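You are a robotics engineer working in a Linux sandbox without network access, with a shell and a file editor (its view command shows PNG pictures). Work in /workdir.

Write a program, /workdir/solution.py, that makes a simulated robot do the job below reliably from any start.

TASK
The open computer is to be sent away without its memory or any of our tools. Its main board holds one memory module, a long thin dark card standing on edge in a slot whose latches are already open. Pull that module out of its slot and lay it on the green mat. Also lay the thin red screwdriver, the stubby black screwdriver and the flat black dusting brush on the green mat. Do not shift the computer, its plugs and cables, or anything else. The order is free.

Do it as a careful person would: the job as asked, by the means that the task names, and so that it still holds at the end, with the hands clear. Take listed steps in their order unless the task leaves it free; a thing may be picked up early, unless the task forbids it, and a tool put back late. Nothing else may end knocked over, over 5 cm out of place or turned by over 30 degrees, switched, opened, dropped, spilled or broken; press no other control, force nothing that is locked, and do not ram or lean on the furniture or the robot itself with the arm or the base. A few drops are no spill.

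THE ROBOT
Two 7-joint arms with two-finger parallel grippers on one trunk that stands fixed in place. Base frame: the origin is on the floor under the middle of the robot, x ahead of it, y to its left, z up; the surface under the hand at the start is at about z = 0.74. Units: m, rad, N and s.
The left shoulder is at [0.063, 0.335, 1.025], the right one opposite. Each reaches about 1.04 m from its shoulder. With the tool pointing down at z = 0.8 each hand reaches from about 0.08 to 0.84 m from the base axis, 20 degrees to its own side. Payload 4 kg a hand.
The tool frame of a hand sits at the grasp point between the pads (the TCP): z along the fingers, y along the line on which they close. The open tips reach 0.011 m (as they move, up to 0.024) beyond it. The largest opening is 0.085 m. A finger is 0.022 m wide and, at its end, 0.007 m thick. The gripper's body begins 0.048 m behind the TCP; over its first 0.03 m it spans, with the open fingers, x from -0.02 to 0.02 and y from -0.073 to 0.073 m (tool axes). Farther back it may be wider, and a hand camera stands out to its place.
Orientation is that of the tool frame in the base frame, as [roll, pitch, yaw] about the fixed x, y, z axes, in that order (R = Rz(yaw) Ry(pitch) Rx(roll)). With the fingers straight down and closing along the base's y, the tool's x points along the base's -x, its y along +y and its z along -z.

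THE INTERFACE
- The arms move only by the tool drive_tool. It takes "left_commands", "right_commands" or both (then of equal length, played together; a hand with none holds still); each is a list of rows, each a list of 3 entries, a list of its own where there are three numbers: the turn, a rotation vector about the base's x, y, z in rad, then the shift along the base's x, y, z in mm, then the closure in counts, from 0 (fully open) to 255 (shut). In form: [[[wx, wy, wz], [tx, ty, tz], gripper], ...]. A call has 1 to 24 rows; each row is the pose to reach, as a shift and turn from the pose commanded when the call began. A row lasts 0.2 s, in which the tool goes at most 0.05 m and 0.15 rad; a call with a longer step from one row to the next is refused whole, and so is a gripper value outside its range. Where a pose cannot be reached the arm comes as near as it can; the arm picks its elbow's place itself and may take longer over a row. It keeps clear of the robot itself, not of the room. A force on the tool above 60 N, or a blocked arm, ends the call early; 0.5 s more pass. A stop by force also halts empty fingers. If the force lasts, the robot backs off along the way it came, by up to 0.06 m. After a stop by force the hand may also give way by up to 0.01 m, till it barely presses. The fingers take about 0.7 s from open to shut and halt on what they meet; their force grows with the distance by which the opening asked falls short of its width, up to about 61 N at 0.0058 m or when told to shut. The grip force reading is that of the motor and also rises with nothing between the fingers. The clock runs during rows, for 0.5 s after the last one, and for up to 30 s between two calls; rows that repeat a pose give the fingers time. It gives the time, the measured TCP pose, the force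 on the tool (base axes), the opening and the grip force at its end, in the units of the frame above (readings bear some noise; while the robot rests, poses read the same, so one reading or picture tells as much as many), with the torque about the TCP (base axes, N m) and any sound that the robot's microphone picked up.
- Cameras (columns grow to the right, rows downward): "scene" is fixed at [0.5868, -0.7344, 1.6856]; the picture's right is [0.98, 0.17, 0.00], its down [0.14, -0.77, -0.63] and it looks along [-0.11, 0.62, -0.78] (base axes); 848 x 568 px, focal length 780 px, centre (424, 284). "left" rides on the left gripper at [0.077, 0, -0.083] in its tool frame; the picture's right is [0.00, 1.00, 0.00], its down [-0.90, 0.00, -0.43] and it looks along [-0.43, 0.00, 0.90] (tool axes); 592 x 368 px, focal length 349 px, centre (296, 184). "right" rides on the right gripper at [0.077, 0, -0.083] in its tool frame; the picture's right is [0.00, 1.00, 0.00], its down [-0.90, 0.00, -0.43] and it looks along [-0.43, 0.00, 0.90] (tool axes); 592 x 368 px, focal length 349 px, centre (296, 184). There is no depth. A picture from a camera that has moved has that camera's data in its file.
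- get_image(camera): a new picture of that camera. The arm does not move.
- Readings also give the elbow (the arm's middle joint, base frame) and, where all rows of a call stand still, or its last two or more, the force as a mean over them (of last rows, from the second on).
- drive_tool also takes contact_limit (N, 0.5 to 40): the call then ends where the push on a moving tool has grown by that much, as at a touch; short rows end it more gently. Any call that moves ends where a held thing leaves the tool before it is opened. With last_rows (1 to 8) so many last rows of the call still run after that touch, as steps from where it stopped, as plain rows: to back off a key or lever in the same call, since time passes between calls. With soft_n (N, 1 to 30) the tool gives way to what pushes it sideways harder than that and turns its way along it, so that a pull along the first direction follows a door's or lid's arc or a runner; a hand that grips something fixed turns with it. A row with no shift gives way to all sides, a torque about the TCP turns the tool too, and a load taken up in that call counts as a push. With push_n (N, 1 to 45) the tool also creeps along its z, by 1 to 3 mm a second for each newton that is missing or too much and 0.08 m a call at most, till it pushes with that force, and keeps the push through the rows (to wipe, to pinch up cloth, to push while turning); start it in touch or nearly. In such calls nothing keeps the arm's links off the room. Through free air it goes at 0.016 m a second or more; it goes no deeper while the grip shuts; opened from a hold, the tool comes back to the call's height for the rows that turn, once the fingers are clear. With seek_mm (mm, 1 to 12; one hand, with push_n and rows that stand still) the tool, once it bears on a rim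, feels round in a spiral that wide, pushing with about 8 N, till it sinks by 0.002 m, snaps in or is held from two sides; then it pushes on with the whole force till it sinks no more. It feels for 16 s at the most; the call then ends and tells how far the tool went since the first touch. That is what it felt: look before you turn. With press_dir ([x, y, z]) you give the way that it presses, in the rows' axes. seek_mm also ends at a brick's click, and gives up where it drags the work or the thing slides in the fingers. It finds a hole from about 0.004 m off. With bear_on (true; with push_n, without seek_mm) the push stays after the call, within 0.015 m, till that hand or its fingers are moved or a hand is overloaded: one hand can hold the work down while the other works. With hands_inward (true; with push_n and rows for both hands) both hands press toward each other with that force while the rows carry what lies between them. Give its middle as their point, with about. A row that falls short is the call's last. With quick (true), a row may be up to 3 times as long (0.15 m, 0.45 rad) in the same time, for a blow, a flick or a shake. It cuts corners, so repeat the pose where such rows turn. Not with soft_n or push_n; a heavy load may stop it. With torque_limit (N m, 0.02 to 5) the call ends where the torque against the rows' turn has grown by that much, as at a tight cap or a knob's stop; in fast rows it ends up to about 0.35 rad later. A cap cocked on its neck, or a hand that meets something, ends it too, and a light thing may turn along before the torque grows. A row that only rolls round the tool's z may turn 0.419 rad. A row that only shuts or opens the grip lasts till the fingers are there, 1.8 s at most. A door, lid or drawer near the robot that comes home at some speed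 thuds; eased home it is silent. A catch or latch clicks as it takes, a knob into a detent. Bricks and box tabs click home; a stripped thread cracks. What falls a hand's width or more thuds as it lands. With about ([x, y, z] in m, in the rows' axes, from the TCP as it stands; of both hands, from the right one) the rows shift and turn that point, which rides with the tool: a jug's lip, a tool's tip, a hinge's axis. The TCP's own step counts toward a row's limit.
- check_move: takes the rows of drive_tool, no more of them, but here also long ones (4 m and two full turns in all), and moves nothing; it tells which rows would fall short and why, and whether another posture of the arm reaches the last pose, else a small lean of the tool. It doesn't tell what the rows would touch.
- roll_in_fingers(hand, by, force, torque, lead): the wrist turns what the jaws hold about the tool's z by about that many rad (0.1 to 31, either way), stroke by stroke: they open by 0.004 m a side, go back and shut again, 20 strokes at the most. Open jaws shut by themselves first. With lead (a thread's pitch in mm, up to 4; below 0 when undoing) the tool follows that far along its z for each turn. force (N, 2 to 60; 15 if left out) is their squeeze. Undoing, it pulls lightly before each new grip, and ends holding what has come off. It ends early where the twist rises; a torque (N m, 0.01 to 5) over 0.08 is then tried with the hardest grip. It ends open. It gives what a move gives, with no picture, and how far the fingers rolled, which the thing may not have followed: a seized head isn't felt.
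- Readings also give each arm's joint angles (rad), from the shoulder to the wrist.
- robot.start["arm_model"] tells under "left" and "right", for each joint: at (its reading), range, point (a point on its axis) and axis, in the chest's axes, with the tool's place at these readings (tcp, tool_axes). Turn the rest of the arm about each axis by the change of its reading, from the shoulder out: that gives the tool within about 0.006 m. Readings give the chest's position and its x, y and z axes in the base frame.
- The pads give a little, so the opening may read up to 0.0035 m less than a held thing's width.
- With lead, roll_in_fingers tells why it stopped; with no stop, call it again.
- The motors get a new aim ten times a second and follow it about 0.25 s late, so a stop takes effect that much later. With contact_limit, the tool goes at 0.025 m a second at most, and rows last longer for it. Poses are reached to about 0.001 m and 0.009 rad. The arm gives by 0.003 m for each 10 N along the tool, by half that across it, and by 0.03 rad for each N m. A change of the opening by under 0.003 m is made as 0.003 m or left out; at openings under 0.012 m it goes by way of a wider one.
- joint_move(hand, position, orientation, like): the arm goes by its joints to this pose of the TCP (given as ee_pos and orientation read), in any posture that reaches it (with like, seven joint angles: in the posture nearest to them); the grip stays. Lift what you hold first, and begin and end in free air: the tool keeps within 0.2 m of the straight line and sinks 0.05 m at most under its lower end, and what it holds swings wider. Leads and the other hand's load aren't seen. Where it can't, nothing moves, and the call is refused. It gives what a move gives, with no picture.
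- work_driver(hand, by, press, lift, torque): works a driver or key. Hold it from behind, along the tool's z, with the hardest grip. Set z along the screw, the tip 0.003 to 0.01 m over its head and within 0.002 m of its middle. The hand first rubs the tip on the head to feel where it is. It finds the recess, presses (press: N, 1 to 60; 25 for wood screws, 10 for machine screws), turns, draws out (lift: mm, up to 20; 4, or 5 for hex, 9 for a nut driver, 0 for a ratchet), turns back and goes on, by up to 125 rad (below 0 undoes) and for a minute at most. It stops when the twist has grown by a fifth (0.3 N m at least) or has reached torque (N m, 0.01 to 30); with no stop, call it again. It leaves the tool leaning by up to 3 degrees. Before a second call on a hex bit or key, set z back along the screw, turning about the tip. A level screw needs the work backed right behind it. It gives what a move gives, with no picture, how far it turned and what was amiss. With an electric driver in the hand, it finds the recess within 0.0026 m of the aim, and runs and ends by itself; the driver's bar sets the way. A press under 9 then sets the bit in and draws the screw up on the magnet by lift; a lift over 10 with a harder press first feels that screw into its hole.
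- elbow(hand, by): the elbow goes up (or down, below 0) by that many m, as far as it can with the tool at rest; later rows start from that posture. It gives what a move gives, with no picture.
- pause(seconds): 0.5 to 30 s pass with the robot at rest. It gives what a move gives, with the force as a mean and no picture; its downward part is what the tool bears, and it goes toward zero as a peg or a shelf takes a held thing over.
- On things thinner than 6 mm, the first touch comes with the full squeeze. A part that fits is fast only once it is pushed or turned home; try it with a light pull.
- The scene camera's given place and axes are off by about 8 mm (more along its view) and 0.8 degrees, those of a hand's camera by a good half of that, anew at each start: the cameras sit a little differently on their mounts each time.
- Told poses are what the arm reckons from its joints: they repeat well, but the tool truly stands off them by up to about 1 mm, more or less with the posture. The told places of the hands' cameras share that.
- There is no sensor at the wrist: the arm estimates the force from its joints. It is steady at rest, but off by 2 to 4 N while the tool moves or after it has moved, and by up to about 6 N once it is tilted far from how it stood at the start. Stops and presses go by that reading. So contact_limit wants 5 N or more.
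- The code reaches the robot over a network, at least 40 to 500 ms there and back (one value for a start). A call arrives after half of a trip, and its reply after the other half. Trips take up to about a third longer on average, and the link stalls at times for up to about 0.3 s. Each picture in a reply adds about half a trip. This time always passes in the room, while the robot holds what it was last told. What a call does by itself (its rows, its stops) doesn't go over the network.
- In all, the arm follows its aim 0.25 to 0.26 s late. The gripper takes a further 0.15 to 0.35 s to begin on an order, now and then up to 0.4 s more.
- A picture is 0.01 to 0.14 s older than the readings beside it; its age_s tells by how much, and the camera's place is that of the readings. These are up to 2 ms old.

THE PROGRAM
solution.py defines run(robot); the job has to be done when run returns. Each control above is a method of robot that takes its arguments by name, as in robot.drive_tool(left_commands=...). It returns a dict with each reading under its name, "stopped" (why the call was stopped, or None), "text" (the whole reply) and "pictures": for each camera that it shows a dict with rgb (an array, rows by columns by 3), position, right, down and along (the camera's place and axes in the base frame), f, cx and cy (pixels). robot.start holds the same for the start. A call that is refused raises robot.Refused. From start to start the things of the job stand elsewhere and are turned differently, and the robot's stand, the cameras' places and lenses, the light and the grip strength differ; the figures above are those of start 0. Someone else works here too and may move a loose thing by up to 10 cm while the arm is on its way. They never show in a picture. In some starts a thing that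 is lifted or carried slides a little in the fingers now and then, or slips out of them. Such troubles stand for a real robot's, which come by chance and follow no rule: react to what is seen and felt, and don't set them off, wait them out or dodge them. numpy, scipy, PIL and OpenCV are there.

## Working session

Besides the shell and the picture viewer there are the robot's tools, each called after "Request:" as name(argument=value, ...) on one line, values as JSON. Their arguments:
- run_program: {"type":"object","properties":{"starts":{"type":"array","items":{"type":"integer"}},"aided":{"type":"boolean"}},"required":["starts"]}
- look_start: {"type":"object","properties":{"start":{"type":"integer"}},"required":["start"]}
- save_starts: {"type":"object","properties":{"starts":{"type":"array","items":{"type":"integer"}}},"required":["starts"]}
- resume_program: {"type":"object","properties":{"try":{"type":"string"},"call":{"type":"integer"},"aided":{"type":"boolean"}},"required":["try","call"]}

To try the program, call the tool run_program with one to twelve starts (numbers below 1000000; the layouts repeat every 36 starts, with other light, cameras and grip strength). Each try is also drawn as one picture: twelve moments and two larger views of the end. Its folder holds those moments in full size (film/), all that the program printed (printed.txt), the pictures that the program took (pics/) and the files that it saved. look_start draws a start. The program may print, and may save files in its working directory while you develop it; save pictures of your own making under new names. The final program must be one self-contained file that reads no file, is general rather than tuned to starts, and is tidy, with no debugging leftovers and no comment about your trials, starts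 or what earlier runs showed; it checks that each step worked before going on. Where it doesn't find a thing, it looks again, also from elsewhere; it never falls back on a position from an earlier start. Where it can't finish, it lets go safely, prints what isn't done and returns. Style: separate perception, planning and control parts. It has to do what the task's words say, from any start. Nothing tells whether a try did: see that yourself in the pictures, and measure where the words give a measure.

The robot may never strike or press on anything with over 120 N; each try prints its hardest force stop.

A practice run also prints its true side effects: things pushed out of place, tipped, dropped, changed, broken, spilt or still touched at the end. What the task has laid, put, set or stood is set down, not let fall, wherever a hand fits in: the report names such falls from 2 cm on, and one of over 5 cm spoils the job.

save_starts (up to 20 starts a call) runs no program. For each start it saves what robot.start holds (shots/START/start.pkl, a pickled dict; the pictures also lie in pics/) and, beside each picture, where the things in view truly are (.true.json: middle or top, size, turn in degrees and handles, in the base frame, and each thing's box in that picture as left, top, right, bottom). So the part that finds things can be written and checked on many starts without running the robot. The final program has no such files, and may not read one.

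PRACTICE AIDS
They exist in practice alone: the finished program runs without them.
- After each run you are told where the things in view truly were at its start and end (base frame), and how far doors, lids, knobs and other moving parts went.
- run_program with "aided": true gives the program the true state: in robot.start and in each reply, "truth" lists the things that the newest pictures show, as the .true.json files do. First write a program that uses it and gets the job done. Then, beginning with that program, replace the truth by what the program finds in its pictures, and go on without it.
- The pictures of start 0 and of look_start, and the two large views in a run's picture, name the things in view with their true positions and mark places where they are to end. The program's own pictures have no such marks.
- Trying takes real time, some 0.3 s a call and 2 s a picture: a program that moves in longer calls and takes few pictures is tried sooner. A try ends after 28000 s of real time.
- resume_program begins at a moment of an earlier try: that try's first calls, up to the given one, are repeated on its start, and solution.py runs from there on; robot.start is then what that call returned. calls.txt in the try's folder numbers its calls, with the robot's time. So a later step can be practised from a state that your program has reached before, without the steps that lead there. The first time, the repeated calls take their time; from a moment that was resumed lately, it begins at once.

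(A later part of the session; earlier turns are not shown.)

```bash
cd /workdir && ls && wc -l src/*.py && cat src/00_head.py src/10_camera.py src/20_maps.py
```

```text
all.py
dev
pics
runs
shots
solution.py
src
src_v1
src_v2
start0
  155 src/00_head.py
  168 src/10_camera.py
  135 src/20_maps.py
  264 src/30_find.py
  256 src/40_plan.py
  120 src/50_arm.py
  231 src/60_job.py
 1329 total
"""Take the memory module and three tools out of an open computer and lay them on the green mat.

Perception calibrates the hand cameras, maps the bench by stereo and fits the things' shapes to the
pictures.  Planning picks an arm, a grasp and a free place on the mat.  Control carries that out with
guarded moves and checks each step.  Units are m, rad and N, in the robot's base frame.
"""
import functools
import heapq
import itertools
from collections import namedtuple
from contextlib import contextmanager, suppress

import cv2
import numpy as np
from numpy.linalg import norm
from scipy import fft, ndimage, optimize
from scipy.spatial.transform import Rotation

# ======================================================================
# Geometry of the robot and of the things
# ======================================================================

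UP = np.array([0.0, 0.0, 1.0])
BENCH_Z, WIRES_Z, TOP_Z = 0.74, 0.85, 0.945  # the bench, and the most that loose wires and any things rise to
BENCH_AREA = ((0.12, 1.05), (-0.66, 0.60))
UPPER_ARM, FOREARM, WRIST_TO_TCP = 0.421, 0.314, 0.3095
FULL_OPENING = 0.085
CAMERA_AT = np.array([0.077, 0.0, -0.083])
CAMERA_AXES = np.column_stack([(0, 1, 0), (-0.9028, 0, -0.43), (-0.43, 0, 0.9028)])
HAND_BOXES = [((-0.040, 0.040), (-0.028, 0.028), (-0.300, -0.078)),
              ((-0.024, 0.024), (-0.045, 0.045), (-0.300, -0.078)),
              ((-0.066, -0.040), (-0.022, 0.022), (-0.125, -0.072)),
              ((0.040, 0.106), (-0.022, 0.022), (-0.120, -0.070)),
              ((0.040, 0.104), (-0.048, 0.048), (-0.170, -0.120))]


def unit(vectors):
    return vectors / np.maximum(norm(vectors, axis=-1, keepdims=True), 1e-12)


def turn(vector):
    return Rotation.from_rotvec(np.array(vector, float)).as_matrix()


def wrap(angle):
    return (angle + np.pi) % (2 * np.pi) - np.pi


def bearing(vector):
    return np.arctan2(vector[..., 1], vector[..., 0])


def level(heading):
    return np.array([np.cos(heading), np.sin(heading), 0.0])


class Pose(namedtuple("Pose", "position axes")):
    """A frame.  A thing's axes run along it, across its width and through its thickness."""

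    def out(self, points):
        return self.position + points @ self.axes.T

    def into(self, points):
        return (points - self.position) @ self.axes

    def shifted(self, by):
        return Pose(self.position + by, self.axes)

    def at_height(self, z):
        return self.shifted((z - self.position[2]) * UP)


def hand_axes(heading, pitch=0.0, roll=0.0):
    """Tool axes: fingers down and the camera towards the heading, then rolled about x and pitched about y."""
    return turn(heading * UP) @ np.diag([1.0, -1.0, -1.0]) @ turn((roll, 0, 0)) @ turn((0, pitch, 0))


def tip_reach(opening):
    """How far the fingertips stand out beyond the grasp point at this opening."""
    return np.sqrt(0.0572 ** 2 - (opening / 2 - 0.0055) ** 2) - 0.0328


def finger_boxes(opening):
    """Both fingers with their links, as (x, y, z) ranges in the tool frame."""
    half, tip = opening / 2, tip_reach(opening)
    one = [((-0.011, 0.011), (half, half + 0.007), (tip - 0.038, tip)),
           ((-0.009, 0.009), (half, half + 0.013), (tip - 0.038, tip - 0.005)),
           ((-0.018, 0.018), (half, half + 0.024), (tip - 0.055, tip - 0.038)),
           ((-0.019, 0.019), (half, half + 0.036), (tip - 0.065, tip - 0.046)),
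           ((-0.020, 0.020), (half, min(half + 0.052, 0.073)), (tip - 0.075, tip - 0.058)),
           ((-0.020, 0.020), (0.0, 0.073), (-0.080, -0.048))]
    return one + [(x, (-y[1], -y[0]), z) for x, y, z in one]


ALL_TINTS = [(15, 35, 15), (-100, 100, 0), (-50, -50, 100)]
Patch = namedtuple("Patch", "start end darkness sides", defaults=[(-1, 1)])


class Shape:
    """A long thing, in mm: its half width along its length, where and how wide it is gripped, and its looks.

    A patch is a stretch of it with a visible border; its sides are given as shares of the half width.
    Its darkness runs from 1 (always darker than its surroundings) over 0 (either way) to -1 (always
    lighter), when the colour channels are mixed by the tint and capped at the lightest.
    """

    def __init__(self, name, profile, thickness, grips, patches, tints=ALL_TINTS, lightest=np.inf):
        self.name = name
        self.stations, self.half_widths = np.array(profile, float).T / 1000
        self.round = thickness is None
        self.thickness = 2 * self.half_widths.max() if self.round else thickness / 1000
        self.grips = np.array(grips, float) / 1000
        self.patches = patches
        self.tints, self.lightest = np.array(tints, np.float32), lightest

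    def half_width(self, station):
        return np.interp(station, self.stations, self.half_widths)

    def half_thickness(self, station):
        return self.half_width(station) if self.round else np.full_like(station, self.thickness / 2)

    def holds(self, points, margin):
        """Which points, given in the thing's frame, lie in it."""
        along, across, through = np.abs(points[:, 0]), np.abs(points[:, 1]), np.abs(points[:, 2])
        return ((along < self.stations[-1] + margin) & (across < self.half_width(points[:, 0]) + margin)
                & (through < self.half_thickness(points[:, 0]) + margin))

    def body(self, spacing=0.005):
        """Points that fill the thing, in its own frame."""
        along = np.arange(self.stations[0], self.stations[-1] + spacing / 2, spacing)
        shares = np.linspace(-1, 1, 3 + int(2 * self.half_widths.max() / spacing))
        return np.concatenate([np.column_stack([along, a * self.half_width(along), b * self.half_thickness(along)])
                               for a in shares for b in (-1, 1)])


STUBBY = Shape("stubby black screwdriver",
               [(-47.5, 3), (-46.6, 8), (-44.8, 12.5), (-41.8, 16), (-38.5, 17.5), (-26, 17.2), (-15, 16.2), (-6, 12.8),
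                (-2.5, 12.7), (2.5, 13.9), (4.5, 12.3), (5.8, 7), (5.9, 3.1), (43.5, 3.1), (47.5, 1)],
               None, [(-26, 35), (-32, 35), (-20, 35)],
               [Patch(-47.5, 5.8, 0.05), Patch(5.9, 33, -0.3), Patch(33, 47.5, 0.4)])
RED = Shape("thin red screwdriver",  # its handle looks alike from both ends, so either end may bear the shaft
            [(-69, 1.3), (-26.3, 1.5), (-26.2, 4.1), (-18, 5.5), (0, 6), (18, 5.5), (26.2, 4.1), (26.3, 1.5),
             (69, 1.3)],
            None, [(0, 12), (7, 12), (-7, 12), (14, 12), (-14, 12)], [Patch(-26.2, 26.2, 1)],
            tints=[(-10, 10, 0), (0, -10, 10)], lightest=-0.6)
BRUSH = Shape("dusting brush",
              [(-77, 4.5), (-12, 6.2), (15.5, 13.2), (18.9, 12), (19.1, 14.5), (77, 14.8)],
              8, [(30, 30), (4, 22), (-26, 12), (-42, 12)], [Patch(-77, 18.9, 0.4), Patch(19.1, 43, -0.4), Patch(43, 72.5, 0.4)])
MODULE = Shape("memory module", [(-66.5, 15), (66.5, 15)],
               3.2, [(offset, 30) for offset in (0, 12, -12, 24, -24, 40, -40, 50, -50, 64, -64, 71, -71)],
               [Patch(-66.5, 66.5, 0), Patch(-64.3, 64.3, -0.7, (0.73, 1))]
               + [Patch(chip - 5.2, chip + 5.2, 0.6 * (chip < 0), (-0.59, 0.23))  # a white label may cover four chips
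                  for chip in (-55.9, -41.7, -27.5, -13.3, 13.3, 27.5, 41.7, 55.9)])


# ======================================================================
# Perception: cameras and stereo
# ======================================================================

class View:
    """One picture with its camera's pose, corrected for how the camera sits on its mount."""

    def __init__(self, picture, opening, mount=np.zeros(6)):
        self.rgb = np.ascontiguousarray(picture["rgb"], dtype=np.uint8)
        self.size = self.rgb.shape[1::-1]
        self.f = float(picture["f"])
        self.K = np.array([[self.f, 0, picture["cx"] - 0.5], [0, self.f, picture["cy"] - 0.5], [0, 0, 1]])
        self.told_position = np.array(picture["position"], float)
        told = np.column_stack([picture["right"], picture["down"], picture["along"]])
        self.told_axes = Rotation.from_matrix(told).as_matrix()
        self.opening = opening
        self.hidden_below = np.zeros(self.rgb.shape[:2], np.float32)
        self.set_mount(mount)

    def tone(self):
        """The picture with its shadows lifted and its grain smoothed."""
        return cv2.GaussianBlur(cv2.LUT(self.rgb, np.linspace(0, 1, 256, dtype=np.float32) ** 0.6), (0, 0), 0.7)

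    def grey(self):
        return self.tone().mean(axis=2)

    def set_mount(self, mount):
        self.position = self.told_position + self.told_axes @ mount[:3]
        self.axes = self.told_axes @ turn(mount[3:])
        self.clear = self._clear_of_fingers(mount)

    def _clear_of_fingers(self, mount):
        """Mask of the pixels that the hand's own fingers leave free."""
        mask = np.ones(self.rgb.shape[:2], np.uint8)
        origin, axes = CAMERA_AT + CAMERA_AXES @ mount[:3], CAMERA_AXES @ turn(mount[3:])
        margin = 0.002 if mount.any() else 0.008
        for box in finger_boxes(self.opening):
            corners = np.array(list(itertools.product(*[(lo - margin, hi + margin) for lo, hi in box])))
            pixels = (corners - origin) @ axes @ self.K.T
            pixels = pixels[:, :2] / np.maximum(pixels[:, 2:], 0.01)
            cv2.fillConvexPoly(mask, cv2.convexHull(pixels.astype(np.int32)), 0)
        return mask

    def project(self, points):
        pixels = (points - self.position) @ (self.axes @ self.K.T)
        return pixels[..., :2] / np.maximum(pixels[..., 2:], 1e-3)

    def rays(self, pixels):
        pixels = np.asarray(pixels, float)
        ones = np.ones(pixels.shape[:-1] + (1,))
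        return unit(np.concatenate([pixels, ones], axis=-1) @ (self.axes @ np.linalg.inv(self.K)).T)

    def at_height(self, pixels, z):
        """Where the rays through these pixels meet the height z."""
        rays = self.rays(pixels)
        return self.position + rays * ((z - self.position[2]) / np.minimum(rays[..., 2], -0.05))[..., None]

    def from_level(self, z):
        """Homography from (x, y) on the level z to pixels."""
        plane = np.column_stack([(1, 0, 0), (0, 1, 0), np.array([0, 0, z]) - self.position])
        return self.K @ self.axes.T @ plane

    def sees(self, points):
        pixels = self.project(points)
        return ((sample(self.clear, pixels, cv2.INTER_NEAREST) > 0)
                & (sample(self.hidden_below, pixels, cv2.INTER_NEAREST) < points[..., 2]))


def sample(image, pixels, mode=cv2.INTER_LINEAR):
    """The image's values at an array of pixel positions; zero outside it."""
    flat = np.clip(pixels, -9, 9000).astype(np.float32).reshape(-1, 2)
    padded = np.concatenate([flat, np.zeros((256 - len(flat) % 256, 2), np.float32)])
    values = cv2.remap(image, padded.reshape(-1, 256, 2), None, mode)
    return values.reshape((-1,) + image.shape[2:])[:len(flat)].reshape(pixels.shape[:-1] + image.shape[2:])


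def match_features(views):
    """Feature matches between all pairs of views, as view numbers and rays in the cameras' own axes."""
    sift = cv2.SIFT_create(1500, contrastThreshold=0.015, enable_precise_upscale=True)
    found = []
    for view in views:
        keys, codes = sift.detectAndCompute((255 * view.grey()).astype(np.uint8), view.clear)
        pixels = np.array([key.pt + (1,) for key in keys]).reshape(-1, 3)
        found.append((unit(pixels @ np.linalg.inv(view.K).T), codes))
    pairs, rays = [], []
    for i, j in itertools.combinations(range(len(views)), 2):
        if min(len(found[i][0]), len(found[j][0])) < 2:
            continue
        for best, second in cv2.BFMatcher().knnMatch(found[i][1], found[j][1], k=2):
            if best.distance < 0.72 * second.distance:
                pairs.append((i, j))
                rays.append((found[i][0][best.queryIdx], found[j][0][best.trainIdx]))
    return np.array(pairs, int).reshape(-1, 2), np.array(rays).reshape(-1, 2, 3)


def calibrate_mount(views):
    """Shift and turn of a hand camera on its mount that make matched rays meet; None if unsure."""
    pairs, own_rays = match_features(views)
    positions = np.array([view.told_position for view in views])[pairs]
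    axes = np.array([view.told_axes for view in views])[pairs]

    def misses(mount):
        origins = positions + axes @ mount[:3]
        rays = np.einsum("nkij,nkj->nki", axes, own_rays @ turn(mount[3:]).T)
        base = origins[:, 1] - origins[:, 0]
        spread = np.sqrt((np.cross(base[:, None], rays) ** 2).sum(axis=(1, 2))) + 1e-9
        return views[0].f * (base * np.cross(rays[:, 0], rays[:, 1])).sum(axis=1) / spread

    mount = np.zeros(6)
    for tolerance in (6.0, 2.0, 0.8, 0.4):
        good = np.abs(misses(mount)) < 4 * tolerance
        if good.sum() < 80:
            return None
        mount = optimize.least_squares(lambda m: np.concatenate([misses(m)[good], 30 * m]), mount,
                                       loss="cauchy", f_scale=tolerance, x_scale=0.01).x
    return mount


def sweep_heights(view, views, levels):
    """For each pixel of a view, the height at which two of the other views look most like it.

    The height is 0 where the view shows a blank surface, and NaN where no match is found.
    """
    def mean(image):
        return cv2.blur(image, (7, 7))

    def apart(other):
        aims = [one.at_height(one.K[:2, 2], levels.mean()) for one in (view, other)]
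        return norm(other.position - view.position) + norm(aims[1] - aims[0])

    others = [(other, other.grey()) for other in sorted(views, key=apart)[1:8]]
    own = view.grey()
    own_mean = mean(own)
    own_spread = np.maximum(mean(own * own) - own_mean ** 2, 0)
    likeness = np.zeros(own.shape + levels.shape, np.float16)
    for k, z in enumerate(levels):
        to_level = np.linalg.inv(view.from_level(z))
        first = second = 0
        for other, picture in others:
            warp = other.from_level(z) @ to_level
            grey = cv2.warpPerspective(picture, warp, view.size, flags=cv2.INTER_LINEAR | cv2.WARP_INVERSE_MAP)
            seen = cv2.warpPerspective(other.clear, warp, view.size, flags=cv2.INTER_NEAREST | cv2.WARP_INVERSE_MAP)
            grey_mean = mean(grey)
            spread = np.maximum(mean(grey * grey) - grey_mean ** 2, 0)
            shared = mean(grey * own) - grey_mean * own_mean
            match = cv2.erode(seen, np.ones((7, 7), np.uint8)) * 2 * shared / (spread + own_spread + 4e-5)
            first, second = np.maximum(first, match), np.maximum(second, np.minimum(first, match))
        likeness[..., k] = (first + second) / 2
    best = np.clip(likeness.argmax(axis=2), 1, len(levels) - 2)
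    below, peak, above = cv2.split(np.take_along_axis(likeness, best[..., None] + (-1, 0, 1), 2).astype(np.float32))
    between = 0.5 * (above - below) / np.maximum(2 * peak - above - below, 1e-6)
    sure = (peak > 0.65) & (peak >= np.maximum(above, below)) & (view.clear > 0)
    unsure = np.where(own_spread < 2e-4, 0, np.nan)
    return np.where(sure, levels[best] + between * (levels[1] - levels[0]), unsure).astype(np.float32)


def agreed_points(views, heights, tolerance):
    """The points above the bench on which the height maps of at least three views agree."""
    cloud = []
    for view, height in zip(views, heights):
        rows, columns = np.nonzero(height > BENCH_Z + 0.003)
        points = view.at_height(np.column_stack([columns, rows]), height[rows, columns])
        votes = sum(np.abs(sample(h, v.project(points), cv2.INTER_NEAREST) - points[:, 2]) < tolerance
                    for v, h in zip(views, heights))
        cloud.append(points[votes >= 3].astype(np.float32))
    return np.concatenate(cloud)


# ======================================================================
# Perception: the bench and the mat
# ======================================================================

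class Grid:
    """Square cells over a piece of the bench; rows run along y and columns along x."""

    def __init__(self, area, cell):
        self.origin, self.cell = np.array([area[0][0], area[1][0]]), cell
        self.size = tuple(int((high - low) / cell) + 1 for low, high in area)
        self.shape = self.size[::-1]
        self.to_level = np.array([[cell, 0, self.origin[0]], [0, cell, self.origin[1]], [0, 0, 1]])

    def cells(self, points):
        columns, rows = np.moveaxis(np.rint((points[..., :2] - self.origin) / self.cell).astype(int), -1, 0)
        return np.clip(rows, 0, self.shape[0] - 1), np.clip(columns, 0, self.shape[1] - 1)

    def points(self, rows, columns, z):
        x, y = self.origin[0] + self.cell * columns, self.origin[1] + self.cell * rows
        return np.stack([x, y, z + np.zeros_like(x)], axis=-1)

    def rectify(self, view, image, z):
        """One of a view's images as it would look from straight above if all lay at the height z."""
        return cv2.warpPerspective(image, view.from_level(z) @ self.to_level, self.size,
                                   flags=cv2.INTER_LINEAR | cv2.WARP_INVERSE_MAP)


class Relief:
    """The surfaces that stereo has found on the bench, as a point cloud."""
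    GRID = Grid(BENCH_AREA, 0.002)

    def __init__(self):
        self.cloud = np.zeros((0, 3), np.float32)

    def update(self, views, step):
        """Add what these views show, drop what they look through, and mark in them what the relief hides."""
        levels = np.arange(BENCH_Z - 3 * step, TOP_Z + 2 * step, step)
        measured = [sweep_heights(view, views, levels) for view in views]
        outdated = sum(v.sees(self.cloud) & (sample(h, v.project(self.cloud), cv2.INTER_NEAREST) < self.cloud[:, 2] + step)
                       for v, h in zip(views, measured)) >= 3
        self.cloud = without_strays(np.concatenate([self.cloud[~outdated], agreed_points(views, measured, step)]))
        self.shade(views)

    def shade(self, views):
        heights = self.heights()
        for view, z in itertools.product(views, np.arange(BENCH_Z + 0.04, TOP_Z, 0.005)):
            ahead = cv2.warpPerspective(heights, view.from_level(z) @ self.GRID.to_level, view.size)
            view.hidden_below[ahead > z] = z - 0.04

    def remove(self, shape, pose):
        self.cloud = self.cloud[~shape.holds(pose.into(self.cloud), 0.005)]

    def heights(self):
        tops = np.full(self.GRID.shape, BENCH_Z, np.float32)
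        np.maximum.at(tops, self.GRID.cells(self.cloud), self.cloud[:, 2])
        return ndimage.grey_closing(tops, size=3)

    def solid_heights(self):
        """The heights without the loose wires, which the cameras see under from either side."""
        tops = self.heights()
        floors = tops.copy()
        np.minimum.at(floors, self.GRID.cells(self.cloud), self.cloud[:, 2])
        hollow = ndimage.binary_closing(tops - floors > 0.05, iterations=2) & (tops < WIRES_Z)
        return np.where(hollow, ndimage.minimum_filter(floors, 5), tops)

    def ground(self, point):
        """The spot of the relief under a point."""
        around = point + 0.003 * (np.indices((15, 15, 1)).T - 7)
        return np.append(point[:2], np.median(self.heights()[self.GRID.cells(around)]))


def without_strays(cloud, cell=0.003):
    """The cloud within the bench's area, without detached clumps; the higher one floats, the larger it has to be."""
    (x_low, x_high), (y_low, y_high) = BENCH_AREA
    cloud = cloud[((cloud[:, :2] > (x_low, y_low)) & (cloud[:, :2] < (x_high, y_high))).all(axis=1)]
    if not len(cloud):
        return cloud
    index = ((cloud - cloud.min(axis=0)) / cell).astype(np.int16)
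    filled = np.zeros(index.max(axis=0) + 1, bool)
    filled[tuple(index.T)] = True
    clumps = ndimage.label(filled, np.ones((3, 3, 3)))[0]
    sizes = np.bincount(clumps[filled])[clumps[tuple(index.T)]]
    return cloud[sizes > 20 + 600 * (cloud[:, 2] - BENCH_Z)]


def greenness(view):
    red, green, blue = cv2.split(view.tone())
    return (((green - red) > 0.13 * green + 0.01) & (green > blue)).astype(np.float32)


class Mat:
    """The green mat: its extent, its bare spots, and the largest free circle that it had at first."""
    GRID = Grid(BENCH_AREA, 0.002)
    TOP = BENCH_Z + 0.002

    def __init__(self):
        self.bare = np.zeros(self.GRID.shape, bool)
        self.extent = np.zeros(self.GRID.shape, np.uint8)
        self.middle, self.radius = np.zeros(3), 0.0

    def update(self, views):
        masks = [(view.clear * (view.hidden_below < self.TOP)).astype(np.float32) for view in views]
        seen = sum(self.GRID.rectify(view, mask, self.TOP) for view, mask in zip(views, masks))
        green = sum(self.GRID.rectify(view, greenness(view) * mask, self.TOP) for view, mask in zip(views, masks))
        self.bare = np.where(seen > 1.5, green > 0.6 * seen, self.bare)
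        patches, count = ndimage.label(ndimage.binary_opening(self.bare, iterations=2))
        if count:
            rows, columns = np.nonzero(patches == 1 + np.bincount(patches.ravel())[1:].argmax())
            cv2.fillConvexPoly(self.extent, cv2.convexHull(np.column_stack([columns, rows]).astype(np.int32)), 1)
        room = self.room()
        if room.max() > self.radius:
            self.middle = self.GRID.points(*np.nonzero(room > 0.9 * room.max()), self.TOP).mean(axis=0)
            self.radius = room.max()

    def cover(self, shape, pose):
        self.bare[self.GRID.cells(pose.out(shape.body(0.002)))] = False

    def room(self):
        """How far each spot is from the mat's edge and from what lies on it."""
        return ndimage.distance_transform_edt(self.bare & (self.extent > 0)) * self.GRID.cell

    def margin(self, points):
        """How far points lie inside the free middle part of the mat."""
        return 0.8 * self.radius - np.abs(points - self.middle)[..., :2].max(axis=-1)

    def lies_under(self, points):
        return bool(self.extent[self.GRID.cells(points)].all())

    def bears(self, shape, pose):
        """Whether the thing lies flat and wholly on the mat."""
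        body = pose.out(shape.body())
        top = pose.position[2] + shape.thickness / 2 if shape.round else body[:, 2].max()
        return top < self.TOP + shape.thickness + 0.008 and self.lies_under(body)
```

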